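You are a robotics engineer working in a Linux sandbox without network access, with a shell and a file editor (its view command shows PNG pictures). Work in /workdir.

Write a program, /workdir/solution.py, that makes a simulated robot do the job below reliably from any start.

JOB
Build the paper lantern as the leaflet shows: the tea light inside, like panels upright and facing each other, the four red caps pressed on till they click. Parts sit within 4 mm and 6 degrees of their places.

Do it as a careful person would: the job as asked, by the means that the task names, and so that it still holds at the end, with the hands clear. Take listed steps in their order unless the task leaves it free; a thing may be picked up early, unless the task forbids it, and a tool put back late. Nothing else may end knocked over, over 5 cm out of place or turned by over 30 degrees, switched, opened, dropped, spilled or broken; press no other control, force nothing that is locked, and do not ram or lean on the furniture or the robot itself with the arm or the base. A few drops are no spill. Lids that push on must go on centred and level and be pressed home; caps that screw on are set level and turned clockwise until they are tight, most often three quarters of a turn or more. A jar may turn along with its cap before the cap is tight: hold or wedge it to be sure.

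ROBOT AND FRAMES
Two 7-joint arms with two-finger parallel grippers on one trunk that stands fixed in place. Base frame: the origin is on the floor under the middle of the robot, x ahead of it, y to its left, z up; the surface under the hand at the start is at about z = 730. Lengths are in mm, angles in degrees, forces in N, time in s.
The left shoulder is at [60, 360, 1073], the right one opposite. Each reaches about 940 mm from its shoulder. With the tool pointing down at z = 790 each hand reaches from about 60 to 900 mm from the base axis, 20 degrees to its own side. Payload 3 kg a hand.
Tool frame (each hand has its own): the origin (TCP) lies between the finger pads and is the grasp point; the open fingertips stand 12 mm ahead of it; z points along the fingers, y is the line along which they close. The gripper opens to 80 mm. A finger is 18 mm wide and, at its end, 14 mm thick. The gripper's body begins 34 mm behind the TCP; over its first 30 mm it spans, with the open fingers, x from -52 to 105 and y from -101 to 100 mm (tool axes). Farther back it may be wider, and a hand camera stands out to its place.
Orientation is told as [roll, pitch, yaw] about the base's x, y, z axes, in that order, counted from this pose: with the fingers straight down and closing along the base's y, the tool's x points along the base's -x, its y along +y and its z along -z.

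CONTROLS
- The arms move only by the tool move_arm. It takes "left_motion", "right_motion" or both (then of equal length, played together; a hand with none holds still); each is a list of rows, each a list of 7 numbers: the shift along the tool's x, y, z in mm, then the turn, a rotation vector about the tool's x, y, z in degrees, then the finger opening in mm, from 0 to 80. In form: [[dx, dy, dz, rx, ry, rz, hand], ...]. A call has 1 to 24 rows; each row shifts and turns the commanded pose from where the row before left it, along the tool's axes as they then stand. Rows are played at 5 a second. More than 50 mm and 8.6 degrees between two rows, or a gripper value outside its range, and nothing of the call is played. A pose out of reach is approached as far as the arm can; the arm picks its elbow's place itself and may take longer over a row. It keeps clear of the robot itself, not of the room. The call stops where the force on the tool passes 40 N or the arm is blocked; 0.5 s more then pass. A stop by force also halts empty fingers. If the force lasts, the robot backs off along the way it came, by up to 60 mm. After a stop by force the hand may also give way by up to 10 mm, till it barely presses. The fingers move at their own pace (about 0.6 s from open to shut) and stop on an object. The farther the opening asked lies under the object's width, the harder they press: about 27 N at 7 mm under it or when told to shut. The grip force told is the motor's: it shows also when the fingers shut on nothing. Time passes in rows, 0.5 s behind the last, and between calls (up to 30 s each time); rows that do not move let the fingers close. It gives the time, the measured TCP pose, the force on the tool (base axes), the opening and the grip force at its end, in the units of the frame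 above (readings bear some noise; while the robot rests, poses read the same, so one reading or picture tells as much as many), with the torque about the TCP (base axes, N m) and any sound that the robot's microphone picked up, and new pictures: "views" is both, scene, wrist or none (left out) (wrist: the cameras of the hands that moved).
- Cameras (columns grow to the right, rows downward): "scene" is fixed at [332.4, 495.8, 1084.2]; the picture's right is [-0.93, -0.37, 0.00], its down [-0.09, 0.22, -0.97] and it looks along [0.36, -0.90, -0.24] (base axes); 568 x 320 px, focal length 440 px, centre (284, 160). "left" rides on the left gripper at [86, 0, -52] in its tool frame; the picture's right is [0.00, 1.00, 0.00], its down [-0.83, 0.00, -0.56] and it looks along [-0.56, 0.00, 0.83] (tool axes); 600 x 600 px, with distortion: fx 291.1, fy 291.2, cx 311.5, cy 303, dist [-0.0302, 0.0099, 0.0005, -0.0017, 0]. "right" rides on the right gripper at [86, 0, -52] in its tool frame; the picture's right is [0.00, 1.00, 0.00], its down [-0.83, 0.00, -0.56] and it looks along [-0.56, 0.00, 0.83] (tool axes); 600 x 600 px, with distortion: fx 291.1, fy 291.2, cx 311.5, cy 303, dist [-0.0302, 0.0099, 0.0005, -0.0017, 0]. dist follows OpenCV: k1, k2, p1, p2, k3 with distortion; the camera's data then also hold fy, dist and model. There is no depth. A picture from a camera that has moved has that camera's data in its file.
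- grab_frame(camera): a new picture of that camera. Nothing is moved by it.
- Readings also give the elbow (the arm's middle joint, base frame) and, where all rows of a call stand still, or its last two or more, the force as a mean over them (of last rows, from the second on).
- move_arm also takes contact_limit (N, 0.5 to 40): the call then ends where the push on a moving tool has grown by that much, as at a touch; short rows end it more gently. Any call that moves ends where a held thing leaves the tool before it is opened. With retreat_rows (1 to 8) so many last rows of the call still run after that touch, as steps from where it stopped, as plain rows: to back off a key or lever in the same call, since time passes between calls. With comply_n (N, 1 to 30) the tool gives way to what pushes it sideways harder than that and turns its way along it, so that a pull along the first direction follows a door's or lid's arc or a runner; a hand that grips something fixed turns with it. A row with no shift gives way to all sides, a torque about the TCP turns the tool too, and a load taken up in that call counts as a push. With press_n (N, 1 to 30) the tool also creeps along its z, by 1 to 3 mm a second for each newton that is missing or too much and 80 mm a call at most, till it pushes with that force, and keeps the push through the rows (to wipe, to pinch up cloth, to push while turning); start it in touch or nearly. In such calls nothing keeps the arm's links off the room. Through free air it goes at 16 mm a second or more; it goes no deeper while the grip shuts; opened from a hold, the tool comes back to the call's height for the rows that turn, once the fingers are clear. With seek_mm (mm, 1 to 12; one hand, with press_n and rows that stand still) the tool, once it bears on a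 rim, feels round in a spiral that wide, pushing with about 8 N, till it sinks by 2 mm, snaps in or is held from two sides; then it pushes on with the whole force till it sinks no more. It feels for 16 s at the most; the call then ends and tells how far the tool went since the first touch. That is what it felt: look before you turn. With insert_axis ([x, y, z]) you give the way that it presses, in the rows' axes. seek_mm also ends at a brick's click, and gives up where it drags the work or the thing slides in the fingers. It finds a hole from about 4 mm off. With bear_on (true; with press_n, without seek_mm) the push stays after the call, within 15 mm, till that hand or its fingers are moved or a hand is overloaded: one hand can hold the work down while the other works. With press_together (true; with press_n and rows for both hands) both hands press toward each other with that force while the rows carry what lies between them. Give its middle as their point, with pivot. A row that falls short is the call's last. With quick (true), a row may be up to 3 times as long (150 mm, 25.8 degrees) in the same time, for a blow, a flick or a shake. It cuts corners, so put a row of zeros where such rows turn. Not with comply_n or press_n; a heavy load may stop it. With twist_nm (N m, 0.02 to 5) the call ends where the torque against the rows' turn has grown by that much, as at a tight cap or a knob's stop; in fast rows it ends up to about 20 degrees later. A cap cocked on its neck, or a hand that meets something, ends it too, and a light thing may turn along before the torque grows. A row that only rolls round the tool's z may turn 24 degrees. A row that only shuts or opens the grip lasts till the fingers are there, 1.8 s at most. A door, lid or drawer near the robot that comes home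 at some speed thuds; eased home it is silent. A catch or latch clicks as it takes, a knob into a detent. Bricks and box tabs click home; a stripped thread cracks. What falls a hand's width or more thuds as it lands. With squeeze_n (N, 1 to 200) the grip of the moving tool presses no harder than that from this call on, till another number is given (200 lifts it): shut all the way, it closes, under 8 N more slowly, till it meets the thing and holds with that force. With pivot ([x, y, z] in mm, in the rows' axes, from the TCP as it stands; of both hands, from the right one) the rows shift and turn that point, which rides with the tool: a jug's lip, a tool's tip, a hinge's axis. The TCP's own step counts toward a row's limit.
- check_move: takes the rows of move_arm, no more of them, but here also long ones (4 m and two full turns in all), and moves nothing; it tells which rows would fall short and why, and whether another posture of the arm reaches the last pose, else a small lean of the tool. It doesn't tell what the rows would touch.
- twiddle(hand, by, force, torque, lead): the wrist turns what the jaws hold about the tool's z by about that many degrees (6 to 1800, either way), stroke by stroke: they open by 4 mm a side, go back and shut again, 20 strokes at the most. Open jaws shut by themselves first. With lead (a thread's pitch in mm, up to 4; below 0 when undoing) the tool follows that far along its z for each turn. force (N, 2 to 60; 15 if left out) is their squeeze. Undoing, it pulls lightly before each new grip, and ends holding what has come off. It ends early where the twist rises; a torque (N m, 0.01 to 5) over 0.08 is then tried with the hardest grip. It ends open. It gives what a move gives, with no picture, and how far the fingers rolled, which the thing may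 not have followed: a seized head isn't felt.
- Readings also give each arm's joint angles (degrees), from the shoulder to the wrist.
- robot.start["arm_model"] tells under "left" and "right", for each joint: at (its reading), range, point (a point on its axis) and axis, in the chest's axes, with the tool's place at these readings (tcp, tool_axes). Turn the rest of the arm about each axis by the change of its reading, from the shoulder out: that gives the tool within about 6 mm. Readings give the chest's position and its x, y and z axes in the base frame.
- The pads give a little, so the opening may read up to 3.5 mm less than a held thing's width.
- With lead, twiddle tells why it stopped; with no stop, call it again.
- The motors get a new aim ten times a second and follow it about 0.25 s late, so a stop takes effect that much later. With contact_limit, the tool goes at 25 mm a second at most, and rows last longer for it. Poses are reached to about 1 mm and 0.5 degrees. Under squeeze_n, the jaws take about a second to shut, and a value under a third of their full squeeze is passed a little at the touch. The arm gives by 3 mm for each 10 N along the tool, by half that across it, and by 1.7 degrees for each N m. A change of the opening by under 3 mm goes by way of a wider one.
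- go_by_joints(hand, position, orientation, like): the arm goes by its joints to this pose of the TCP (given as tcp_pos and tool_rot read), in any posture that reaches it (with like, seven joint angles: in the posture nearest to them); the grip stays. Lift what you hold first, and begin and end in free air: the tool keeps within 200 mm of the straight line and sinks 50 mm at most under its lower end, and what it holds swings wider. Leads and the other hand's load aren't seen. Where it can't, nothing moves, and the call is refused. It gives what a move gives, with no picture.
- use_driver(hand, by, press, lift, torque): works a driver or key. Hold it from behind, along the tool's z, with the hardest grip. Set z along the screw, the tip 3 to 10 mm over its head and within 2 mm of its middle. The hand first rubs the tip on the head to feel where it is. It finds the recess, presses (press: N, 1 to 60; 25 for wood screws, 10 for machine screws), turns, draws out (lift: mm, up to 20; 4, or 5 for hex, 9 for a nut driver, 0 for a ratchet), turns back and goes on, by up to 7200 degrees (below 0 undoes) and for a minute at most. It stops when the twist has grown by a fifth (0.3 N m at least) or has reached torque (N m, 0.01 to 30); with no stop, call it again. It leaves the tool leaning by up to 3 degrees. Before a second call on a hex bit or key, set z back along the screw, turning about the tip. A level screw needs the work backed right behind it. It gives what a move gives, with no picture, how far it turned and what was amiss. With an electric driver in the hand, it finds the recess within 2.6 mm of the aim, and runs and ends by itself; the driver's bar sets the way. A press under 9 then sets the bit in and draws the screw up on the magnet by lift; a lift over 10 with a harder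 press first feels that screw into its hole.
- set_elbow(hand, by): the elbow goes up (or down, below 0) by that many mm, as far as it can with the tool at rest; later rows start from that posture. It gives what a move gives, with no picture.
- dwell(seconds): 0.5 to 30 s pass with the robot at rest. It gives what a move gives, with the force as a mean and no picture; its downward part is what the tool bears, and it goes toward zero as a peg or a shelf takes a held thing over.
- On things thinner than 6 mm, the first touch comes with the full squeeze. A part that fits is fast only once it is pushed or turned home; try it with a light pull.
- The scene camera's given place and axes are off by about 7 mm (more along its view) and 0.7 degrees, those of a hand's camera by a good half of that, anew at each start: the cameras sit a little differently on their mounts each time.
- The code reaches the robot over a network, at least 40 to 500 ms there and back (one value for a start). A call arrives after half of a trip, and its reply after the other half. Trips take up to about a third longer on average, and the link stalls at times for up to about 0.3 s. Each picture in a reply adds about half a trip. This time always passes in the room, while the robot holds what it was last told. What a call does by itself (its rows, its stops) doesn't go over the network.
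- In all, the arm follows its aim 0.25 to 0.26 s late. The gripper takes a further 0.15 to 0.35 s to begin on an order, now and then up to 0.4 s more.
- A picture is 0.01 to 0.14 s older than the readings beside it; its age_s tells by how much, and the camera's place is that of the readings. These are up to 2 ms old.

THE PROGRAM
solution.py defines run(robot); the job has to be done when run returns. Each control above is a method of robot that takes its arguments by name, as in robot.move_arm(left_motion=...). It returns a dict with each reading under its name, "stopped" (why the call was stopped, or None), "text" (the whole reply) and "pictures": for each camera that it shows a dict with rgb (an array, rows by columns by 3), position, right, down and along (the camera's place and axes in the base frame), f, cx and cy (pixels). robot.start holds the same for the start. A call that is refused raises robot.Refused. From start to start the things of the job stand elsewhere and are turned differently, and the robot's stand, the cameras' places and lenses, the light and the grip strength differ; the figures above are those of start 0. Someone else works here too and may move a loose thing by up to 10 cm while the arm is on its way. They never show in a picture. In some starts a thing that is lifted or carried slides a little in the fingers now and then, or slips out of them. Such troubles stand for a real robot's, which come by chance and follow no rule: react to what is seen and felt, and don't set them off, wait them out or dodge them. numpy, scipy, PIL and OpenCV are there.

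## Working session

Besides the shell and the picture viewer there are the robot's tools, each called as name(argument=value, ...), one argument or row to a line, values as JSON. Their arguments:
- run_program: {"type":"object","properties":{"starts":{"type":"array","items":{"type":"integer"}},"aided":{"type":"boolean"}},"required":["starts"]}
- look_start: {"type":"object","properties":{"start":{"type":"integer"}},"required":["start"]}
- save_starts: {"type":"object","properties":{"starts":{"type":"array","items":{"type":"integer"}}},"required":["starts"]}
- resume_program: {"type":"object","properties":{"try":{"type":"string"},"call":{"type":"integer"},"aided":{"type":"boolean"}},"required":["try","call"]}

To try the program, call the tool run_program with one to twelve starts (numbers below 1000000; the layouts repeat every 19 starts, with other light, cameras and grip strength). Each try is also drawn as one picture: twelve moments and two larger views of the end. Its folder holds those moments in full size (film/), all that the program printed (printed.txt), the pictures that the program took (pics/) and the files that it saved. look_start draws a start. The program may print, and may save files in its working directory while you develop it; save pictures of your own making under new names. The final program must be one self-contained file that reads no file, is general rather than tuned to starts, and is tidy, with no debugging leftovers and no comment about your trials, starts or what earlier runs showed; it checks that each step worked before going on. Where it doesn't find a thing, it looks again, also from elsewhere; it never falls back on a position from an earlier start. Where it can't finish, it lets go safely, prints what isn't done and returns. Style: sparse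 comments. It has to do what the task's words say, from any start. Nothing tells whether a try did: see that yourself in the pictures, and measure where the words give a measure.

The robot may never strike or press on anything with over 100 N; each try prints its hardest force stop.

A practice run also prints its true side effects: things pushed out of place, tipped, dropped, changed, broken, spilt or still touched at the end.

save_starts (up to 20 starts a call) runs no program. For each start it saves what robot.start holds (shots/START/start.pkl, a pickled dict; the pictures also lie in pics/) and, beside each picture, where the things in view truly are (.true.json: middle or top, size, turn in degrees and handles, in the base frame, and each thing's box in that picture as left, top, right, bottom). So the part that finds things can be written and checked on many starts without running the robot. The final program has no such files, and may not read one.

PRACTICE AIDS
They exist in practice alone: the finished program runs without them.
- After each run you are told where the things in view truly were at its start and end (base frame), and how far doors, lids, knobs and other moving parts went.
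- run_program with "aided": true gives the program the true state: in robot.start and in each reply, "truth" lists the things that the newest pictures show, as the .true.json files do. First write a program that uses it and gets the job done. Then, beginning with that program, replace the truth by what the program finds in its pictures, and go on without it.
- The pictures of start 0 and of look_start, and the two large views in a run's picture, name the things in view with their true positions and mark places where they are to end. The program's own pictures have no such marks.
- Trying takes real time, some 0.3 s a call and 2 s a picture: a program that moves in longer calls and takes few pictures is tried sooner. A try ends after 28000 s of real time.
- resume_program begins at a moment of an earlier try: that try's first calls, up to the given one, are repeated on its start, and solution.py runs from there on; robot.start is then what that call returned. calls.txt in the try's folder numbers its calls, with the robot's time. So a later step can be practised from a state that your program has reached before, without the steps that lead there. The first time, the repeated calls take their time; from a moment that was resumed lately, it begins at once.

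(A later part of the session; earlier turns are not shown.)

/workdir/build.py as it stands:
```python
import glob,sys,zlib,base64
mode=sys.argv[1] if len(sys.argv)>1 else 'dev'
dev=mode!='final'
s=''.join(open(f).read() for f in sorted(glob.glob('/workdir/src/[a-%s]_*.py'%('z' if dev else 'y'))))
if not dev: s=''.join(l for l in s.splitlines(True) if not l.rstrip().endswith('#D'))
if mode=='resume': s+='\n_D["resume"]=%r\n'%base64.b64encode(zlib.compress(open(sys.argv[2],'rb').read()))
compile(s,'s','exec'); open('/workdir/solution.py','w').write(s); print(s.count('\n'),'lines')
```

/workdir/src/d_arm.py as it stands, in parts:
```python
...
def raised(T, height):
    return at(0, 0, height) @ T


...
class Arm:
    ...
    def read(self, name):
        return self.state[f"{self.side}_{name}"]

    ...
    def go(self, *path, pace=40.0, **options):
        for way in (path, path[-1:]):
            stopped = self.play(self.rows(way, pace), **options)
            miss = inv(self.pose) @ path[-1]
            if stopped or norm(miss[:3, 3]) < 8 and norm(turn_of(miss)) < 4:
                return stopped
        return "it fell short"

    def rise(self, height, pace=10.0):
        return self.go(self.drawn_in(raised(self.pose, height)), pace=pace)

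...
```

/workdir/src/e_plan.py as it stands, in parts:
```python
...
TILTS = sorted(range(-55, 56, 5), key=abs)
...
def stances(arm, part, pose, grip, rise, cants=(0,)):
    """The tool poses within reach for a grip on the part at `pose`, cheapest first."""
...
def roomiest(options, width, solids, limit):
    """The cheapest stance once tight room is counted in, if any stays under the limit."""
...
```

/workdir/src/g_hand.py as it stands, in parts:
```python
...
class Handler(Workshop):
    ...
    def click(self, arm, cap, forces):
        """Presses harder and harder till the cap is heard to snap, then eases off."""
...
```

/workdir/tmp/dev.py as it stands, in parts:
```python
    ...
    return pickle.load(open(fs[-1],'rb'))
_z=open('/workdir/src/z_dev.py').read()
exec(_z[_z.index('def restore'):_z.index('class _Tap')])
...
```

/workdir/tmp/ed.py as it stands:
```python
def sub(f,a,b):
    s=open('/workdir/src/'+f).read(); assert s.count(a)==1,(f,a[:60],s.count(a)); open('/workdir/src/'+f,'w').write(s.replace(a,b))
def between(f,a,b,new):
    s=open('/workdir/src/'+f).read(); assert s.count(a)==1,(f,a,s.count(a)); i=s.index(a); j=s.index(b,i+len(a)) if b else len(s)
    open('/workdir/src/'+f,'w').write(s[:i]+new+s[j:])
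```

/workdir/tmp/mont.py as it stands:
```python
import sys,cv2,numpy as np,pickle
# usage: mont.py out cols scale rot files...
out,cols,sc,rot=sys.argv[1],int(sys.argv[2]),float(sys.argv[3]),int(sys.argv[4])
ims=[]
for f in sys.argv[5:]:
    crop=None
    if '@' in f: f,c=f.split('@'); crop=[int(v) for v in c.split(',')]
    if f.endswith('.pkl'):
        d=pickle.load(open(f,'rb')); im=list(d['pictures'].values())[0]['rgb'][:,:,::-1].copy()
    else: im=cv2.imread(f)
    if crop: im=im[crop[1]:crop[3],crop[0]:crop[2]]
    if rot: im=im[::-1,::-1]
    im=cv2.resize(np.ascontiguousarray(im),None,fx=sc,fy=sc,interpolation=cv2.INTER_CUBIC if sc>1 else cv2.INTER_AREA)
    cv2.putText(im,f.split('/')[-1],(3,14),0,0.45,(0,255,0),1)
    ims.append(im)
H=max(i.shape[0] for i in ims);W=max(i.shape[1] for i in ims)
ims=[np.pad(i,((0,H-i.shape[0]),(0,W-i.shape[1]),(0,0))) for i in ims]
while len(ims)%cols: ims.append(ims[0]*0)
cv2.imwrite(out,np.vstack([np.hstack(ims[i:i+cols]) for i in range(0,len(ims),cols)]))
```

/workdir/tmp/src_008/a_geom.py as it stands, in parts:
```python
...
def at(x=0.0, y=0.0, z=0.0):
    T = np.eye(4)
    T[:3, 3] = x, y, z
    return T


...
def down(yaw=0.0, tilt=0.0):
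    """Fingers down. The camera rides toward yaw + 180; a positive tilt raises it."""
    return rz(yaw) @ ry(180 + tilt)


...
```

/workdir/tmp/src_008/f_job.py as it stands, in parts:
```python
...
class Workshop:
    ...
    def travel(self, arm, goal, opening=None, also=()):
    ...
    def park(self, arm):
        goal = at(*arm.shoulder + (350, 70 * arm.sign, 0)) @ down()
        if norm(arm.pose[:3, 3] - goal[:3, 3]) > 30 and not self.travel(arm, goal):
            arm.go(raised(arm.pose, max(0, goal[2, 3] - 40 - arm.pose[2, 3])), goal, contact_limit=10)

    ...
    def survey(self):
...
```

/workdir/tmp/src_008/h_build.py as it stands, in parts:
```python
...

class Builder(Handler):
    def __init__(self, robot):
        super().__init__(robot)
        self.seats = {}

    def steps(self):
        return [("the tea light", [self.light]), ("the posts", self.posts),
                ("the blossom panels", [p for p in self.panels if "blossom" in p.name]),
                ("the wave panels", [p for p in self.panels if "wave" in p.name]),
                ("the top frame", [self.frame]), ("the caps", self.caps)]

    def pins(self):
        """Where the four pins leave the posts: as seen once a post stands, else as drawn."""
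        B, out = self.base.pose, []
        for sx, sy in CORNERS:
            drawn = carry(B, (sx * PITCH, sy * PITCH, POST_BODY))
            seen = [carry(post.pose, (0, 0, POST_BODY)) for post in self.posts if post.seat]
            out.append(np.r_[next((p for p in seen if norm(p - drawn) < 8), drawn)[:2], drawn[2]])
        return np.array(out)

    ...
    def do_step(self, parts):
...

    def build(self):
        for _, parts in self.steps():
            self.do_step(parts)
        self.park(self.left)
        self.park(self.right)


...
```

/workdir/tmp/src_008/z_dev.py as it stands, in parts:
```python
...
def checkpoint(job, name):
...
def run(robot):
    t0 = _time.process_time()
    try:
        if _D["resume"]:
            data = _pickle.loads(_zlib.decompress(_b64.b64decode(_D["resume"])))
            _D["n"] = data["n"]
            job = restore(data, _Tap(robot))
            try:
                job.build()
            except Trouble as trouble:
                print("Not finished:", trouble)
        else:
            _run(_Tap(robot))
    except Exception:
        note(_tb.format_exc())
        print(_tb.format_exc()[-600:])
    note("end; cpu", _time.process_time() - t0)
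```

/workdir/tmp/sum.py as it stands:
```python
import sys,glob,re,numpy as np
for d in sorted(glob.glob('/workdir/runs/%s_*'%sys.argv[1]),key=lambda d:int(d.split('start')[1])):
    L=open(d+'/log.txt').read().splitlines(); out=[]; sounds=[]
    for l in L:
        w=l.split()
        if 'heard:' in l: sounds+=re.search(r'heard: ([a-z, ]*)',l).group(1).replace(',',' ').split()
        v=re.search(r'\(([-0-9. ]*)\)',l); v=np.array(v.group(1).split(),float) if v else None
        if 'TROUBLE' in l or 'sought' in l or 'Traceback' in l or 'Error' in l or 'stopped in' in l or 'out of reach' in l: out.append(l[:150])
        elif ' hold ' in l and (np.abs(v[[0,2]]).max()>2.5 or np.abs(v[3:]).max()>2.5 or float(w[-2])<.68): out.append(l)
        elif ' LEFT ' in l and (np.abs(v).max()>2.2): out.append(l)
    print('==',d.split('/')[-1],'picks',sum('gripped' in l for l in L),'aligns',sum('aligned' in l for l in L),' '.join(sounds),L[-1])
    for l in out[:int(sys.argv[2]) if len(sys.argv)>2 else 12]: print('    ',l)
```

```bash
cd /workdir && python3 - <<'E'
exec(open('/workdir/tmp/ed.py').read())
between('h_build.py','class Builder(Handler):','    def pins','''class Builder(Handler):
    def steps(self):
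        return {"the tea light": [self.light], "the posts": self.posts,
                "the blossom panels": [p for p in self.panels if "blossom" in p.name],
                "the wave panels": [p for p in self.panels if "wave" in p.name],
                "the top frame": [self.frame], "the caps": self.caps}

''')
between('h_build.py','    def build(self):',None,'''    def press_home(self, cap):
        """Presses a cap that sits on its pin from above, with shut fingers."""
        arm, solids = self.right, self.solids(cap)
        options = [s for tilt in TILTS[:9] for s in stances(arm, cap, cap.pose, at(0, 0, 34) @ down(0, tilt), 30)]
        stance = roomiest(sorted(options, key=lambda s: s.cost), 0, solids, 200)
        if stance and self.travel(arm, raised(stance.tool, 25), 0):
            arm.go(stance.tool, pace=5.0, contact_limit=3)
            self.click(arm, cap, (5, 9, 13))
            arm.rise(30)

    def build(self):
        for parts in self.steps().values():
            self.do_step(parts)
        for cap in 2 * self.caps:
            if not cap.clicked:
                self.press_home(cap)

    def undone(self):
        if not hasattr(self, "caps"):
            return ["everything"]
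        left = [name for name, parts in self.steps().items() if not parts or any(p.seat is None for p in parts)]
        return left or ["the click of a cap"] * any(not cap.clicked for cap in self.caps)

    def stand_down(self):
        for action in (self.free_hands, lambda: self.park(self.left), lambda: self.park(self.right)):
            try:
                action()
            except Trouble as trouble:
                print(trouble)


def run(robot):
    job = Builder(robot)
    try:
        job.survey()
        checkpoint(job, "surveyed")  #D
        job.build()
    except Trouble as trouble:
        print("Giving up:", trouble)
    finally:
        job.stand_down()
        undone = job.undone()
        print("Not done: " + ", ".join(undone) if undone else "The lantern is built.")
''')
sub('z_dev.py','''                print("Not finished:", trouble)
''','''                print("Not finished:", trouble)
            job.stand_down()
            print("undone", job.undone())
''')
E
python3 build.py
```

```text
1675 lines
```

run_program(
  starts=[1,16,17,18,19,20,21,22,23,24,25,26],
)

```text
start 1: the program ran to its end; ended at 781 s after 475 calls; force stops 0; side effects: none; picture: runs/009_start1/film.png
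truly, at the start (base frame, mm): battery tea light middle [518.0, -354.0, 757.0], turned 106.0 degrees; lantern post middle [597.0, -35.0, 813.0], turned -90.0 degrees; lantern post middle [649.0, -35.0, 813.0], turned -90.0 degrees; lantern post middle [701.0, -35.0, 813.0], turned -90.0 degrees; lantern post middle [753.0, -35.0, 813.0], turned -90.0 degrees; red blossom paper panel middle [581.0, 85.0, 793.0], turned -90.0 degrees; red blossom paper panel middle [697.0, 85.0, 793.0], turned -90.0 degrees; blue wave paper panel middle [639.0, 85.0, 793.0], turned -90.0 degrees; blue wave paper panel middle [755.0, 85.0, 793.0], turned -90.0 degrees; lantern top frame middle [675.0, -440.0, 755.0], turned -90.0 degrees; red lantern cap middle [577.0, -223.0, 748.0], turned 44.0 degrees; red lantern cap middle [443.0, -156.0, 739.0], turned 17.0 degrees; red lantern cap middle [597.0, -168.0, 748.0], turned -22.0 degrees; red lantern cap middle [594.0, -349.0, 748.0], turned 144.0 degrees; lantern base middle [705.0, -180.0, 755.0], turned -90.0 degrees
truly, at the end (base frame, mm): battery tea light middle [706.0, -180.0, 783.0], turned 120.0 degrees; lantern post middle [757.0, -128.0, 819.0], turned 0.0 degrees; lantern post middle [653.0, -128.0, 819.0], turned 0.0 degrees; lantern post middle [653.0, -232.0, 819.0], turned -91.0 degrees; lantern post middle [757.0, -232.0, 819.0], turned -90.0 degrees; red blossom paper panel middle [758.0, -180.0, 819.0], turned -90.0 degrees; red blossom paper panel middle [653.0, -179.0, 819.0], turned -89.0 degrees; blue wave paper panel middle [706.0, -232.0, 819.0], turned -180.0 degrees; blue wave paper panel middle [705.0, -128.0, 819.0], turned -1.0 degrees; lantern top frame middle [705.0, -180.0, 879.0], turned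 0.0 degrees; red lantern cap middle [757.0, -128.0, 893.0], turned 60.0 degrees; red lantern cap middle [653.0, -127.0, 893.0], turned 3.0 degrees; red lantern cap middle [653.0, -232.0, 893.0], turned -7.0 degrees; red lantern cap middle [757.0, -232.0, 893.0], turned 160.0 degrees
The lantern is built.

start 16: the program ran to its end; ended at 675 s after 471 calls; force stops 0; side effects: none; picture: runs/009_start16/film.png
truly, at the start (base frame, mm): battery tea light middle [520.0, -352.0, 757.0], turned -7.0 degrees; lantern post middle [597.0, -135.0, 813.0], turned -90.0 degrees; lantern post middle [649.0, -135.0, 813.0], turned -90.0 degrees; lantern post middle [701.0, -135.0, 813.0], turned -90.0 degrees; lantern post middle [753.0, -135.0, 813.0], turned -90.0 degrees; red blossom paper panel middle [581.0, -15.0, 793.0], turned -90.0 degrees; red blossom paper panel middle [697.0, -15.0, 793.0], turned -90.0 degrees; blue wave paper panel middle [639.0, -15.0, 793.0], turned -90.0 degrees; blue wave paper panel middle [755.0, -15.0, 793.0], turned -90.0 degrees; lantern top frame middle [675.0, -540.0, 755.0], turned -90.0 degrees; red lantern cap middle [577.0, -532.0, 748.0], turned -90.0 degrees; red lantern cap middle [518.0, -437.0, 748.0], turned 136.0 degrees; red lantern cap middle [673.0, -183.0, 748.0], turned 154.0 degrees; red lantern cap middle [751.0, -449.0, 748.0], turned -46.0 degrees; lantern base middle [705.0, -280.0, 755.0], turned -90.0 degrees; lantern board middle [772.0, -280.0, 744.0], turned -90.0 degrees
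truly, at the end (base frame, mm): battery tea light middle [705.0, -279.0, 783.0], turned -7.0 degrees; lantern post middle [653.0, -227.0, 819.0], turned 0.0 degrees; lantern post middle [757.0, -332.0, 819.0], turned -90.0 degrees; lantern post middle [757.0, -227.0, 819.0], turned -90.0 degrees; lantern post middle [653.0, -331.0, 819.0], turned -90.0 degrees; red blossom paper panel middle [757.0, -280.0, 819.0], turned -90.0 degrees; red blossom paper panel middle [653.0, -279.0, 819.0], turned -90.0 degrees; blue wave paper panel middle [705.0, -227.0, 819.0], turned 180.0 degrees; blue wave paper panel middle [705.0, -332.0, 819.0], turned 180.0 degrees; lantern top frame middle [705.0, -279.0, 879.0], turned 0.0 degrees; red lantern cap middle [757.0, -332.0, 893.0], turned -90.0 degrees; red lantern cap middle [757.0, -227.0, 893.0], turned 92.0 degrees; red lantern cap middle [653.0, -331.0, 893.0], turned 64.0 degrees; red lantern cap middle [653.0, -227.0, 893.0], turned 15.0 degrees
The lantern is built.

start 17: the program ran to its end; ended at 172 s after 122 calls; force stops 0; side effects: none; picture: runs/009_start17/film.png
truly, at the start (base frame, mm): battery tea light middle [790.0, -379.0, 757.0], turned -106.0 degrees; lantern post middle [597.0, -35.0, 813.0], turned -90.0 degrees; lantern post middle [649.0, -35.0, 813.0], turned -90.0 degrees; lantern post middle [701.0, -35.0, 813.0], turned -90.0 degrees; lantern post middle [753.0, -35.0, 813.0], turned -90.0 degrees; red blossom paper panel middle [581.0, 85.0, 793.0], turned -90.0 degrees; red blossom paper panel middle [697.0, 85.0, 793.0], turned -90.0 degrees; blue wave paper panel middle [639.0, 85.0, 793.0], turned -90.0 degrees; blue wave paper panel middle [755.0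, 85.0, 793.0], turned -90.0 degrees; lantern top frame middle [675.0, -440.0, 755.0], turned -90.0 degrees; red lantern cap middle [796.0, -68.0, 748.0], turned -33.0 degrees; red lantern cap middle [569.0, -87.0, 748.0], turned 48.0 degrees; red lantern cap middle [491.0, -153.0, 739.0], turned -92.0 degrees; red lantern cap middle [445.0, -222.0, 739.0], turned -134.0 degrees; lantern base middle [705.0, -180.0, 755.0], turned -90.0 degrees; lantern board middle [772.0, -180.0, 744.0], turned -90.0 degrees
truly, at the end (base frame, mm): battery tea light middle [790.0, -379.0, 757.0], turned -106.0 degrees; lantern post middle [597.0, -35.0, 813.0], turned -90.0 degrees; lantern post middle [649.0, -35.0, 813.0], turned -90.0 degrees; lantern post middle [701.0, -35.0, 813.0], turned -90.0 degrees; lantern post middle [753.0, -35.0, 813.0], turned -90.0 degrees; red blossom paper panel middle [581.0, 85.0, 793.0], turned -90.0 degrees; red blossom paper panel middle [697.0, 85.0, 793.0], turned -90.0 degrees; blue wave paper panel middle [639.0, 85.0, 793.0], turned -90.0 degrees; blue wave paper panel middle [755.0, 85.0, 793.0], turned -90.0 degrees; lantern top frame middle [675.0, -440.0, 755.0], turned -90.0 degrees; red lantern cap middle [561.0, -239.0, 748.0], turned -14.0 degrees; red lantern cap middle [569.0, -87.0, 748.0], turned 48.0 degrees; red lantern cap middle [491.0, -153.0, 739.0], turned -92.0 degrees; red lantern cap middle [445.0, -222.0, 739.0], turned -134.0 degrees
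the tea light is not where it was
the tea light is not where it was
the tea light is not where it was
the tea light is not where it was
the tea light is not where it was
the tea light is not where it was
Giving up: the tea light is not where it was
Not done: the tea light, the posts, the blossom panels, the wave panels, the top frame, the caps

start 18: the program ran to its end; ended at 797 s after 544 calls; force stops 0; side effects: none; picture: runs/009_start18/film.png
truly, at the start (base frame, mm): battery tea light middle [515.0, -187.0, 748.0], turned -18.0 degrees; lantern post middle [646.0, -35.0, 813.0], turned -90.0 degrees; lantern post middle [698.0, -35.0, 813.0], turned -90.0 degrees; lantern post middle [750.0, -35.0, 813.0], turned -90.0 degrees; lantern post middle [802.0, -35.0, 813.0], turned -90.0 degrees; red blossom paper panel middle [631.0, 85.0, 793.0], turned -90.0 degrees; red blossom paper panel middle [747.0, 85.0, 793.0], turned -90.0 degrees; blue wave paper panel middle [689.0, 85.0, 793.0], turned -90.0 degrees; blue wave paper panel middle [805.0, 85.0, 793.0], turned -90.0 degrees; lantern top frame middle [725.0, -440.0, 755.0], turned -90.0 degrees; red lantern cap middle [655.0, -289.0, 748.0], turned 45.0 degrees; red lantern cap middle [809.0, -73.0, 748.0], turned -10.0 degrees; red lantern cap middle [585.0, -309.0, 748.0], turned 22.0 degrees; red lantern cap middle [668.0, -80.0, 748.0], turned -109.0 degrees; lantern base middle [754.0, -180.0, 755.0], turned -90.0 degrees
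truly, at the end (base frame, mm): battery tea light middle [755.0, -180.0, 783.0], turned -17.0 degrees; lantern post middle [807.0, -128.0, 819.0], turned 0.0 degrees; lantern post middle [703.0, -128.0, 819.0], turned 0.0 degrees; lantern post middle [807.0, -232.0, 819.0], turned -90.0 degrees; lantern post middle [703.0, -232.0, 819.0], turned 90.0 degrees; red blossom paper panel middle [703.0, -180.0, 819.0], turned -90.0 degrees; red blossom paper panel middle [806.0, -180.0, 819.0], turned -89.0 degrees; blue wave paper panel middle [755.0, -232.0, 819.0], turned -180.0 degrees; blue wave paper panel middle [755.0, -128.0, 819.0], turned 180.0 degrees; lantern top frame middle [754.0, -180.0, 879.0], turned 0.0 degrees; red lantern cap middle [703.0, -232.0, 893.0], turned 44.0 degrees; red lantern cap middle [703.0, -128.0, 893.0], turned -85.0 degrees; red lantern cap middle [807.0, -232.0, 893.0], turned 37.0 degrees; red lantern cap middle [807.0, -128.0, 893.0], turned -18.0 degrees
The lantern is built.

start 19: the program ran to its end; ended at 875 s after 474 calls; force stops 0; side effects: none; picture: runs/009_start19/film.png
truly, at the start (base frame, mm): battery tea light middle [579.0, -303.0, 757.0], turned 91.0 degrees; lantern post middle [647.0, -135.0, 813.0], turned -90.0 degrees; lantern post middle [699.0, -135.0, 813.0], turned -90.0 degrees; lantern post middle [751.0, -135.0, 813.0], turned -90.0 degrees; lantern post middle [803.0, -135.0, 813.0], turned -90.0 degrees; red blossom paper panel middle [631.0, -15.0, 793.0], turned -90.0 degrees; red blossom paper panel middle [747.0, -15.0, 793.0], turned -90.0 degrees; blue wave paper panel middle [689.0, -15.0, 793.0], turned -90.0 degrees; blue wave paper panel middle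 [805.0, -15.0, 793.0], turned -90.0 degrees; lantern top frame middle [725.0, -540.0, 755.0], turned -90.0 degrees; red lantern cap middle [717.0, -178.0, 748.0], turned -175.0 degrees; red lantern cap middle [817.0, -530.0, 748.0], turned 94.0 degrees; red lantern cap middle [758.0, -441.0, 748.0], turned 87.0 degrees; red lantern cap middle [620.0, -544.0, 748.0], turned -68.0 degrees; lantern base middle [755.0, -280.0, 755.0], turned -90.0 degrees
truly, at the end (base frame, mm): battery tea light middle [755.0, -280.0, 783.0], turned 78.0 degrees; lantern post middle [703.0, -228.0, 819.0], turned -90.0 degrees; lantern post middle [807.0, -332.0, 819.0], turned -90.0 degrees; lantern post middle [807.0, -228.0, 819.0], turned -90.0 degrees; lantern post middle [703.0, -332.0, 819.0], turned -90.0 degrees; red blossom paper panel middle [807.0, -279.0, 819.0], turned -90.0 degrees; red blossom paper panel middle [703.0, -280.0, 819.0], turned -90.0 degrees; blue wave paper panel middle [755.0, -332.0, 819.0], turned 180.0 degrees; blue wave paper panel middle [662.0, -236.0, 784.0], turned 146.0 degrees; lantern top frame middle [725.0, -540.0, 755.0], turned -90.0 degrees; red lantern cap middle [610.0, -220.0, 748.0], turned 114.0 degrees; red lantern cap middle [817.0, -530.0, 748.0], turned 94.0 degrees; red lantern cap middle [758.0, -441.0, 748.0], turned 87.0 degrees; red lantern cap middle [620.0, -544.0, 748.0], turned -68.0 degrees
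the wave panel slipped out of the fingers
the wave panel is not where it was
the wave panel was not found
the wave panel is not where it was
the wave panel is not where it was
the wave panel was not found
the wave panel is not where it was
Giving up: the wave panel is not where it was
Not done: the wave panels, the top frame, the caps

start 20: the program ran to its end; ended at 719 s after 493 calls; force stops 0; side effects: none; picture: runs/009_start20/film.png
truly, at the start (base frame, mm): battery tea light middle [518.0, -354.0, 757.0], turned 106.0 degrees; lantern post middle [597.0, -35.0, 813.0], turned -90.0 degrees; lantern post middle [649.0, -35.0, 813.0], turned -90.0 degrees; lantern post middle [701.0, -35.0, 813.0], turned -90.0 degrees; lantern post middle [753.0, -35.0, 813.0], turned -90.0 degrees; red blossom paper panel middle [581.0, 85.0, 793.0], turned -90.0 degrees; red blossom paper panel middle [697.0, 85.0, 793.0], turned -90.0 degrees; blue wave paper panel middle [639.0, 85.0, 793.0], turned -90.0 degrees; blue wave paper panel middle [755.0, 85.0, 793.0], turned -90.0 degrees; lantern top frame middle [675.0, -440.0, 755.0], turned -90.0 degrees; red lantern cap middle [577.0, -223.0, 748.0], turned 44.0 degrees; red lantern cap middle [443.0, -156.0, 739.0], turned 17.0 degrees; red lantern cap middle [597.0, -168.0, 748.0], turned -22.0 degrees; red lantern cap middle [594.0, -349.0, 748.0], turned 144.0 degrees; lantern base middle [705.0, -180.0, 755.0], turned -90.0 degrees; lantern board middle [772.0, -180.0, 744.0], turned -90.0 degrees
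truly, at the end (base frame, mm): battery tea light middle [705.0, -180.0, 783.0], turned 131.0 degrees; lantern post middle [653.0, -128.0, 819.0], turned 0.0 degrees; lantern post middle [757.0, -128.0, 819.0], turned -90.0 degrees; lantern post middle [653.0, -232.0, 819.0], turned -90.0 degrees; lantern post middle [757.0, -232.0, 819.0], turned -90.0 degrees; red blossom paper panel middle [757.0, -180.0, 819.0], turned -90.0 degrees; red blossom paper panel middle [653.0, -180.0, 819.0], turned -90.0 degrees; blue wave paper panel middle [705.0, -232.0, 819.0], turned 180.0 degrees; blue wave paper panel middle [704.0, -128.0, 819.0], turned 0.0 degrees; lantern top frame middle [704.0, -180.0, 879.0], turned 0.0 degrees; red lantern cap middle [757.0, -128.0, 893.0], turned 60.0 degrees; red lantern cap middle [652.0, -128.0, 893.0], turned 0.0 degrees; red lantern cap middle [653.0, -232.0, 893.0], turned -6.0 degrees; red lantern cap middle [757.0, -232.0, 893.0], turned 160.0 degrees
the tea light is not where it was
The lantern is built.

start 21: the program ran to its end; ended at 794 s after 539 calls; force stops 0; side effects: none; picture: runs/009_start21/film.png
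truly, at the start (base frame, mm): battery tea light middle [516.0, -330.0, 757.0], turned -146.0 degrees; lantern post middle [596.0, -35.0, 813.0], turned -90.0 degrees; lantern post middle [648.0, -35.0, 813.0], turned -90.0 degrees; lantern post middle [700.0, -35.0, 813.0], turned -90.0 degrees; lantern post middle [752.0, -35.0, 813.0], turned -90.0 degrees; red blossom paper panel middle [581.0, 85.0, 793.0], turned -90.0 degrees; red blossom paper panel middle [697.0, 85.0, 793.0], turned -90.0 degrees; blue wave paper panel middle [639.0, 85.0, 793.0], turned -90.0 degrees; blue wave paper panel middle [755.0, 85.0, 793.0], turned -90.0 degrees; lantern top frame middle [675.0, -440.0, 755.0], turned -90.0 degrees; red lantern cap middle [555.0, -125.0, 748.0], turned -119.0 degrees; red lantern cap middle [746.0, -82.0, 748.0], turned -113.0 degrees; red lantern cap middle [607.0, -76.0, 748.0], turned -145.0 degrees; red lantern cap middle [631.0, -319.0, 748.0], turned 74.0 degrees; lantern base middle [704.0, -180.0, 755.0], turned -90.0 degrees
truly, at the end (base frame, mm): battery tea light middle [704.0, -180.0, 783.0], turned -130.0 degrees; lantern post middle [757.0, -128.0, 819.0], turned -90.0 degrees; lantern post middle [653.0, -128.0, 819.0], turned 0.0 degrees; lantern post middle [757.0, -232.0, 819.0], turned -90.0 degrees; lantern post middle [653.0, -232.0, 819.0], turned -90.0 degrees; red blossom paper panel middle [757.0, -180.0, 819.0], turned -90.0 degrees; red blossom paper panel middle [653.0, -180.0, 819.0], turned -90.0 degrees; blue wave paper panel middle [705.0, -232.0, 819.0], turned -180.0 degrees; blue wave paper panel middle [705.0, -128.0, 819.0], turned 0.0 degrees; lantern top frame middle [705.0, -179.0, 879.0], turned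 0.0 degrees; red lantern cap middle [757.0, -232.0, 892.0], turned -119.0 degrees; red lantern cap middle [653.0, -128.0, 893.0], turned 168.0 degrees; red lantern cap middle [653.0, -232.0, 893.0], turned 140.0 degrees; red lantern cap middle [757.0, -127.0, 892.0], turned 59.0 degrees
the base is not where it was
Not done: the click of a cap

start 22: the program ran to its end; ended at 825 s after 533 calls; force stops 0; side effects: none; picture: runs/009_start22/film.png
truly, at the start (base frame, mm): battery tea light middle [593.0, -40.0, 757.0], turned -176.0 degrees; lantern post middle [646.0, -35.0, 813.0], turned -90.0 degrees; lantern post middle [698.0, -35.0, 813.0], turned -90.0 degrees; lantern post middle [750.0, -35.0, 813.0], turned -90.0 degrees; lantern post middle [802.0, -35.0, 813.0], turned -90.0 degrees; red blossom paper panel middle [631.0, 85.0, 793.0], turned -90.0 degrees; red blossom paper panel middle [747.0, 85.0, 793.0], turned -90.0 degrees; blue wave paper panel middle [689.0, 85.0, 793.0], turned -90.0 degrees; blue wave paper panel middle [805.0, 85.0, 793.0], turned -90.0 degrees; lantern top frame middle [725.0, -440.0, 755.0], turned -90.0 degrees; red lantern cap middle [570.0, 4.0, 748.0], turned -85.0 degrees; red lantern cap middle [761.0, -317.0, 748.0], turned 37.0 degrees; red lantern cap middle [827.0, -81.0, 748.0], turned 34.0 degrees; red lantern cap middle [856.0, -294.0, 748.0], turned 124.0 degrees; lantern base middle [754.0, -180.0, 755.0], turned -90.0 degrees; lantern board middle [822.0, -180.0, 744.0], turned -90.0 degrees
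truly, at the end (base frame, mm): battery tea light middle [754.0, -179.0, 783.0], turned -162.0 degrees; lantern post middle [807.0, -128.0, 819.0], turned -90.0 degrees; lantern post middle [703.0, -128.0, 819.0], turned 0.0 degrees; lantern post middle [807.0, -232.0, 819.0], turned -90.0 degrees; lantern post middle [703.0, -232.0, 819.0], turned 90.0 degrees; red blossom paper panel middle [703.0, -180.0, 819.0], turned -90.0 degrees; red blossom paper panel middle [807.0, -180.0, 819.0], turned -90.0 degrees; blue wave paper panel middle [755.0, -232.0, 819.0], turned 180.0 degrees; blue wave paper panel middle [754.0, -128.0, 819.0], turned -180.0 degrees; lantern top frame middle [754.0, -180.0, 879.0], turned 0.0 degrees; red lantern cap middle [702.0, -128.0, 893.0], turned -101.0 degrees; red lantern cap middle [703.0, -232.0, 893.0], turned -21.0 degrees; red lantern cap middle [827.0, -81.0, 748.0], turned 34.0 degrees; red lantern cap middle [807.0, -232.0, 893.0], turned 138.0 degrees
the tea light is not where it was
the tea light is not where it was
the cap cannot be gripped where it is
the cap cannot be gripped where it is
the cap cannot be gripped where it is
the cap cannot be gripped where it is
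the cap cannot be gripped where it is
the cap cannot be gripped where it is
the cap cannot be gripped where it is
the cap cannot be gripped where it is
the cap cannot be gripped where it is
Giving up: the cap cannot be gripped where it is
Not done: the caps

start 23: the program ran to its end; ended at 594 s after 326 calls; force stops 0; side effects: none; picture: runs/009_start23/film.png
truly, at the start (base frame, mm): battery tea light middle [571.0, -456.0, 757.0], turned -20.0 degrees; lantern post middle [597.0, -135.0, 813.0], turned -90.0 degrees; lantern post middle [649.0, -135.0, 813.0], turned -90.0 degrees; lantern post middle [701.0, -135.0, 813.0], turned -90.0 degrees; lantern post middle [753.0, -135.0, 813.0], turned -90.0 degrees; red blossom paper panel middle [581.0, -15.0, 793.0], turned -90.0 degrees; red blossom paper panel middle [697.0, -15.0, 793.0], turned -90.0 degrees; blue wave paper panel middle [639.0, -15.0, 793.0], turned -90.0 degrees; blue wave paper panel middle [755.0, -15.0, 793.0], turned -90.0 degrees; lantern top frame middle [675.0, -540.0, 755.0], turned -90.0 degrees; red lantern cap middle [668.0, -447.0, 748.0], turned 67.0 degrees; red lantern cap middle [476.0, -340.0, 739.0], turned 25.0 degrees; red lantern cap middle [810.0, -133.0, 748.0], turned -63.0 degrees; red lantern cap middle [771.0, -92.0, 748.0], turned 95.0 degrees
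truly, at the end (base frame, mm): battery tea light middle [705.0, -280.0, 783.0], turned -5.0 degrees; lantern post middle [652.0, -227.0, 819.0], turned 0.0 degrees; lantern post middle [757.0, -227.0, 819.0], turned -90.0 degrees; lantern post middle [652.0, -331.0, 819.0], turned -90.0 degrees; lantern post middle [757.0, -331.0, 819.0], turned -90.0 degrees; red blossom paper panel middle [579.0, -16.0, 793.0], turned -90.0 degrees; red blossom paper panel middle [652.0, -279.0, 819.0], turned -90.0 degrees; blue wave paper panel middle [639.0, -15.0, 793.0], turned -90.0 degrees; blue wave paper panel middle [755.0, -15.0, 793.0], turned -90.0 degrees; lantern top frame middle [675.0, -540.0, 755.0], turned -90.0 degrees; red lantern cap middle [668.0, -447.0, 748.0], turned 67.0 degrees; red lantern cap middle [476.0, -340.0, 739.0], turned 25.0 degrees; red lantern cap middle [810.0, -133.0, 748.0], turned -63.0 degrees; red lantern cap middle [771.0, -92.0, 748.0], turned 95.0 degrees
the tea light is not where it was
the tea light is not where it was
the tea light is not where it was
the blossom panel slipped out of the fingers
the blossom panel is not where it was
the blossom panel is not where it was
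the blossom panel is not where it was
the blossom panel is not where it was
the blossom panel was not found
the blossom panel is not where it was
Giving up: the blossom panel is not where it was
Not done: the blossom panels, the wave panels, the top frame, the caps

start 24: the program ran to its end; ended at 865 s after 519 calls; force stops 0; side effects: none; picture: runs/009_start24/film.png
truly, at the start (base frame, mm): battery tea light middle [603.0, -179.0, 757.0], turned -76.0 degrees; lantern post middle [647.0, -85.0, 813.0], turned -90.0 degrees; lantern post middle [699.0, -85.0, 813.0], turned -90.0 degrees; lantern post middle [751.0, -85.0, 813.0], turned -90.0 degrees; lantern post middle [803.0, -85.0, 813.0], turned -90.0 degrees; red blossom paper panel middle [631.0, 35.0, 793.0], turned -90.0 degrees; red blossom paper panel middle [747.0, 35.0, 793.0], turned -90.0 degrees; blue wave paper panel middle [689.0, 35.0, 793.0], turned -90.0 degrees; blue wave paper panel middle [805.0, 35.0, 793.0], turned -90.0 degrees; lantern top frame middle [725.0, -490.0, 755.0], turned -90.0 degrees; red lantern cap middle [656.0, -309.0, 748.0], turned 146.0 degrees; red lantern cap middle [728.0, -134.0, 748.0], turned 16.0 degrees; red lantern cap middle [497.0, -196.0, 739.0], turned 95.0 degrees; red lantern cap middle [745.0, -372.0, 748.0], turned -115.0 degrees
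truly, at the end (base frame, mm): battery tea light middle [755.0, -230.0, 783.0], turned -76.0 degrees; lantern post middle [807.0, -177.0, 819.0], turned -90.0 degrees; lantern post middle [703.0, -177.0, 819.0], turned 0.0 degrees; lantern post middle [807.0, -282.0, 819.0], turned -90.0 degrees; lantern post middle [703.0, -282.0, 819.0], turned -90.0 degrees; red blossom paper panel middle [807.0, -229.0, 819.0], turned -90.0 degrees; red blossom paper panel middle [702.0, -229.0, 819.0], turned -90.0 degrees; blue wave paper panel middle [755.0, -282.0, 819.0], turned -180.0 degrees; blue wave paper panel middle [755.0, -177.0, 819.0], turned 179.0 degrees; lantern top frame middle [755.0, -230.0, 879.0], turned 0.0 degrees; red lantern cap middle [703.0, -282.0, 893.0], turned 144.0 degrees; red lantern cap middle [807.0, -177.0, 893.0], turned -46.0 degrees; red lantern cap middle [807.0, -282.0, 893.0], turned 20.0 degrees; red lantern cap middle [702.0, -177.0, 893.0], turned -161.0 degrees
The lantern is built.

start 25: the program ran to its end; ended at 681 s after 448 calls; force stops 0; side effects: none; picture: runs/009_start25/film.png
truly, at the start (base frame, mm): battery tea light middle [517.0, 126.0, 757.0], turned -123.0 degrees; lantern post middle [597.0, -35.0, 813.0], turned -90.0 degrees; lantern post middle [649.0, -35.0, 813.0], turned -90.0 degrees; lantern post middle [701.0, -35.0, 813.0], turned -90.0 degrees; lantern post middle [753.0, -35.0, 813.0], turned -90.0 degrees; red blossom paper panel middle [581.0, 85.0, 793.0], turned -90.0 degrees; red blossom paper panel middle [697.0, 85.0, 793.0], turned -90.0 degrees; blue wave paper panel middle [639.0, 85.0, 793.0], turned -90.0 degrees; blue wave paper panel middle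 [755.0, 85.0, 793.0], turned -90.0 degrees; lantern top frame middle [675.0, -440.0, 755.0], turned -90.0 degrees; red lantern cap middle [460.0, -162.0, 739.0], turned 4.0 degrees; red lantern cap middle [548.0, -433.0, 748.0], turned 103.0 degrees; red lantern cap middle [652.0, -287.0, 748.0], turned -80.0 degrees; red lantern cap middle [537.0, -166.0, 748.0], turned 25.0 degrees; lantern base middle [705.0, -180.0, 755.0], turned -90.0 degrees; lantern board middle [772.0, -180.0, 744.0], turned -90.0 degrees
truly, at the end (base frame, mm): battery tea light middle [705.0, -179.0, 783.0], turned -123.0 degrees; lantern post middle [653.0, -127.0, 819.0], turned 0.0 degrees; lantern post middle [757.0, -128.0, 819.0], turned -90.0 degrees; lantern post middle [653.0, -232.0, 819.0], turned -90.0 degrees; lantern post middle [757.0, -232.0, 819.0], turned -90.0 degrees; red blossom paper panel middle [757.0, -180.0, 819.0], turned -90.0 degrees; red blossom paper panel middle [653.0, -179.0, 819.0], turned -90.0 degrees; blue wave paper panel middle [705.0, -231.0, 819.0], turned 180.0 degrees; blue wave paper panel middle [705.0, -128.0, 819.0], turned 0.0 degrees; lantern top frame middle [705.0, -179.0, 879.0], turned 0.0 degrees; red lantern cap middle [653.0, -128.0, 893.0], turned -9.0 degrees; red lantern cap middle [757.0, -231.0, 893.0], turned 134.0 degrees; red lantern cap middle [653.0, -232.0, 893.0], turned -155.0 degrees; red lantern cap middle [757.0, -128.0, 893.0], turned 25.0 degrees
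The lantern is built.

start 26: the program ran to its end; ended at 829 s after 441 calls; force stops 0; side effects: none; picture: runs/009_start26/film.png
truly, at the start (base frame, mm): battery tea light middle [562.0, -527.0, 757.0], turned -31.0 degrees; lantern post middle [597.0, -135.0, 813.0], turned -90.0 degrees; lantern post middle [649.0, -135.0, 813.0], turned -90.0 degrees; lantern post middle [701.0, -135.0, 813.0], turned -90.0 degrees; lantern post middle [753.0, -135.0, 813.0], turned -90.0 degrees; red blossom paper panel middle [581.0, -15.0, 793.0], turned -90.0 degrees; red blossom paper panel middle [697.0, -15.0, 793.0], turned -90.0 degrees; blue wave paper panel middle [639.0, -15.0, 793.0], turned -90.0 degrees; blue wave paper panel middle [755.0, -15.0, 793.0], turned -90.0 degrees; lantern top frame middle [675.0, -540.0, 755.0], turned -90.0 degrees; red lantern cap middle [444.0, -159.0, 739.0], turned -77.0 degrees; red lantern cap middle [601.0, -221.0, 748.0], turned 121.0 degrees; red lantern cap middle [561.0, -184.0, 748.0], turned 131.0 degrees; red lantern cap middle [513.0, -196.0, 748.0], turned -158.0 degrees; lantern base middle [705.0, -280.0, 755.0], turned -90.0 degrees; lantern board middle [772.0, -280.0, 744.0], turned -90.0 degrees
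truly, at the end (base frame, mm): battery tea light middle [705.0, -280.0, 783.0], turned -16.0 degrees; lantern post middle [772.0, -185.0, 750.0], turned -84.0 degrees; lantern post middle [653.0, -228.0, 819.0], turned 0.0 degrees; lantern post middle [653.0, -332.0, 819.0], turned -90.0 degrees; lantern post middle [757.0, -332.0, 819.0], turned -90.0 degrees; red blossom paper panel middle [581.0, -15.0, 793.0], turned -90.0 degrees; red blossom paper panel middle [697.0, -15.0, 793.0], turned -90.0 degrees; blue wave paper panel middle [639.0, -15.0, 793.0], turned -90.0 degrees; blue wave paper panel middle [755.0, -15.0, 793.0], turned -90.0 degrees; lantern top frame middle [675.0, -540.0, 755.0], turned -90.0 degrees; red lantern cap middle [444.0, -159.0, 739.0], turned -77.0 degrees; red lantern cap middle [601.0, -221.0, 748.0], turned 121.0 degrees; red lantern cap middle [561.0, -184.0, 748.0], turned 131.0 degrees; red lantern cap middle [513.0, -196.0, 748.0], turned -158.0 degrees
the tea light is not where it was
the tea light is not where it was
the tea light is not where it was
the tea light is not where it was
the post slipped out of the fingers
the post was not found
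the post was not found
the post was not found
the post was not found
the post was not found
the post was not found
the post was not found
the post was not found
Giving up: the post was not found
Not done: the posts, the blossom panels, the wave panels, the top frame, the caps
```

```bash
cd /workdir; python3 tmp/sum.py 009 7 | cut -c1-140; grep -h "refit tea" runs/009_start17/log.txt | head -8; grep -h "base seen" runs/009_*/log.txt | awk '$6>=25{print $5}' | sort -n | head -8 | xargs
```

```text
== 009_start1 picks 14 aligns 14 snap snap snap snap 475 781s end; cpu 64.55
== 009_start16 picks 15 aligns 15 snap snap snap snap 471 675s end; cpu 94.18
     121 205s LEFT cap (-2.5 -0.1 0.4 -1.0 0.2 0.3) True
     363 549s hold top frame (2.7 -0.2 0.2 0.3 0.1 -0.0) 0.67 0.74 25.00
== 009_start17 picks 1 aligns 1  122 172s end; cpu 54.41
     63 116s hold cap (-0.0 -1.6 -0.4 0.0 -0.3 0.0) 0.64 0.64 17.20
     75 130s TROUBLE the tea light is not where it was
     84 137s TROUBLE the tea light is not where it was
     93 145s TROUBLE the tea light is not where it was
     102 152s TROUBLE the tea light is not where it was
     111 160s TROUBLE the tea light is not where it was
     120 167s TROUBLE the tea light is not where it was
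== 009_start18 picks 17 aligns 17 snap snap snap snap 544 797s end; cpu 94.29
     378 575s LEFT wave panel (-3.4 -0.3 -0.5 -0.0 -0.0 0.2) True
     454 697s hold cap (-0.1 0.4 -0.2 0.0 1.1 0.0) 0.67 0.67 17.00
== 009_start19 picks 11 aligns 10 thud 474 875s end; cpu 236.02
     368 578s   reply: heard: thud | stopped in row 16 (right hand): the held thing left the tool; the commanded pose is now the measured on
     369 579s TROUBLE the wave panel slipped out of the fingers
     382 606s TROUBLE the wave panel is not where it was
     412 707s TROUBLE the wave panel was not found
     422 734s TROUBLE the wave panel is not where it was
     432 749s TROUBLE the wave panel is not where it was
     462 843s TROUBLE the wave panel was not found
== 009_start20 picks 14 aligns 14 snap snap snap snap 493 719s end; cpu 73.76
     49 99s TROUBLE the tea light is not where it was
     481 700s hold cap (-4.0 -0.0 2.6 0.0 -0.2 0.0) 0.61 0.72 16.80
== 009_start21 picks 15 aligns 15 snap snap snap snap 539 794s end; cpu 90.19
     113 198s TROUBLE the base is not where it was
== 009_start22 picks 25 aligns 16 snap snap snap 533 825s end; cpu 210.83
     66 121s TROUBLE the tea light is not where it was
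     73 133s TROUBLE the tea light is not where it was
     97 163s hold tea light (0.6 1.8 1.0 -0.0 1.2 0.0) 0.51 0.51 35.00
     278 429s LEFT blossom panel (1.6 0.1 0.2 2.6 0.1 0.0) True
     387 591s LEFT wave panel (3.0 -0.1 0.1 0.2 0.0 0.2) True
     531 791s TROUBLE the cap cannot be gripped where it is
     531 791s TROUBLE the cap cannot be gripped where it is
== 009_start23 picks 7 aligns 6 thud 326 594s end; cpu 147.21
     48 102s TROUBLE the tea light is not where it was
     57 110s TROUBLE the tea light is not where it was
     66 120s TROUBLE the tea light is not where it was
     85 142s hold tea light (-0.3 -1.6 -0.5 -0.3 1.0 -0.0) 0.55 0.55 35.40
     240 378s   reply: heard: thud | stopped in row 6 (right hand): the held thing left the tool; the commanded pose is now the measured one
     241 379s TROUBLE the blossom panel slipped out of the fingers
     251 396s TROUBLE the blossom panel is not where it was
== 009_start24 picks 16 aligns 16 snap snap snap snap 519 865s end; cpu 112.96
     268 456s hold blossom panel (0.6 -0.1 15.0 0.9 -0.6 -0.2) 0.74 0.91 2.70
     510 849s hold cap (3.9 -0.0 -3.0 0.0 -0.2 0.0) 0.49 0.89 16.40
== 009_start25 picks 14 aligns 14 snap snap snap snap 448 680s end; cpu 60.27
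     63 120s hold tea light (-0.0 -0.5 -0.5 -0.0 2.4 -0.0) 0.54 0.54 35.30
== 009_start26 picks 5 aligns 4 thud 441 829s end; cpu 264.62
     48 100s TROUBLE the tea light is not where it was
     57 109s TROUBLE the tea light is not where it was
     66 118s TROUBLE the tea light is not where it was
     75 126s TROUBLE the tea light is not where it was
     99 153s hold tea light (0.3 -0.1 -2.1 0.2 0.2 0.0) 0.41 0.52 36.00
     194 286s   reply: heard: thud | stopped in row 13 (right hand): the held thing left the tool; the commanded pose is now the measured on
     195 288s TROUBLE the post slipped out of the fingers
73 128s refit tea light (-0.2 0.7 -0.1 0.3 -0.0 0.1) 0.56
75 130s refit tea light (-0.1 0.1 0.0 0.1 -0.1 0.0) 0.45
78 133s refit tea light (-0.1 0.0 0.1 0.2 -0.1 0.1) 0.66
82 136s refit tea light (-0.2 0.0 0.1 0.3 0.0 0.3) 0.59
84 137s refit tea light (0.2 -0.1 0.0 0.0 -0.3 0.2) 0.47
87 140s refit tea light (0.2 0.0 0.1 0.1 -0.1 0.1) 0.68
91 143s refit tea light (-0.1 -0.0 0.1 0.1 -0.0 0.1) 0.60
93 145s refit tea light (-0.2 -0.1 0.1 0.0 -0.1 0.1) 0.49
0.34 0.54 0.59 0.60 0.63 0.64 0.68 0.69
```

```bash
cd /workdir && python3 tmp/mont.py tmp/a.png 3 1 0 runs/009_start17/fit_0075_*.jpg runs/009_start17/fit_0073_*.jpg runs/009_start26/fit_0048_*.jpg runs/009_start26/fit_0099_*.jpg runs/009_start22/fit_0066_*.jpg runs/009_start23/fit_0048_*.jpg
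```

```text
(no output)
```

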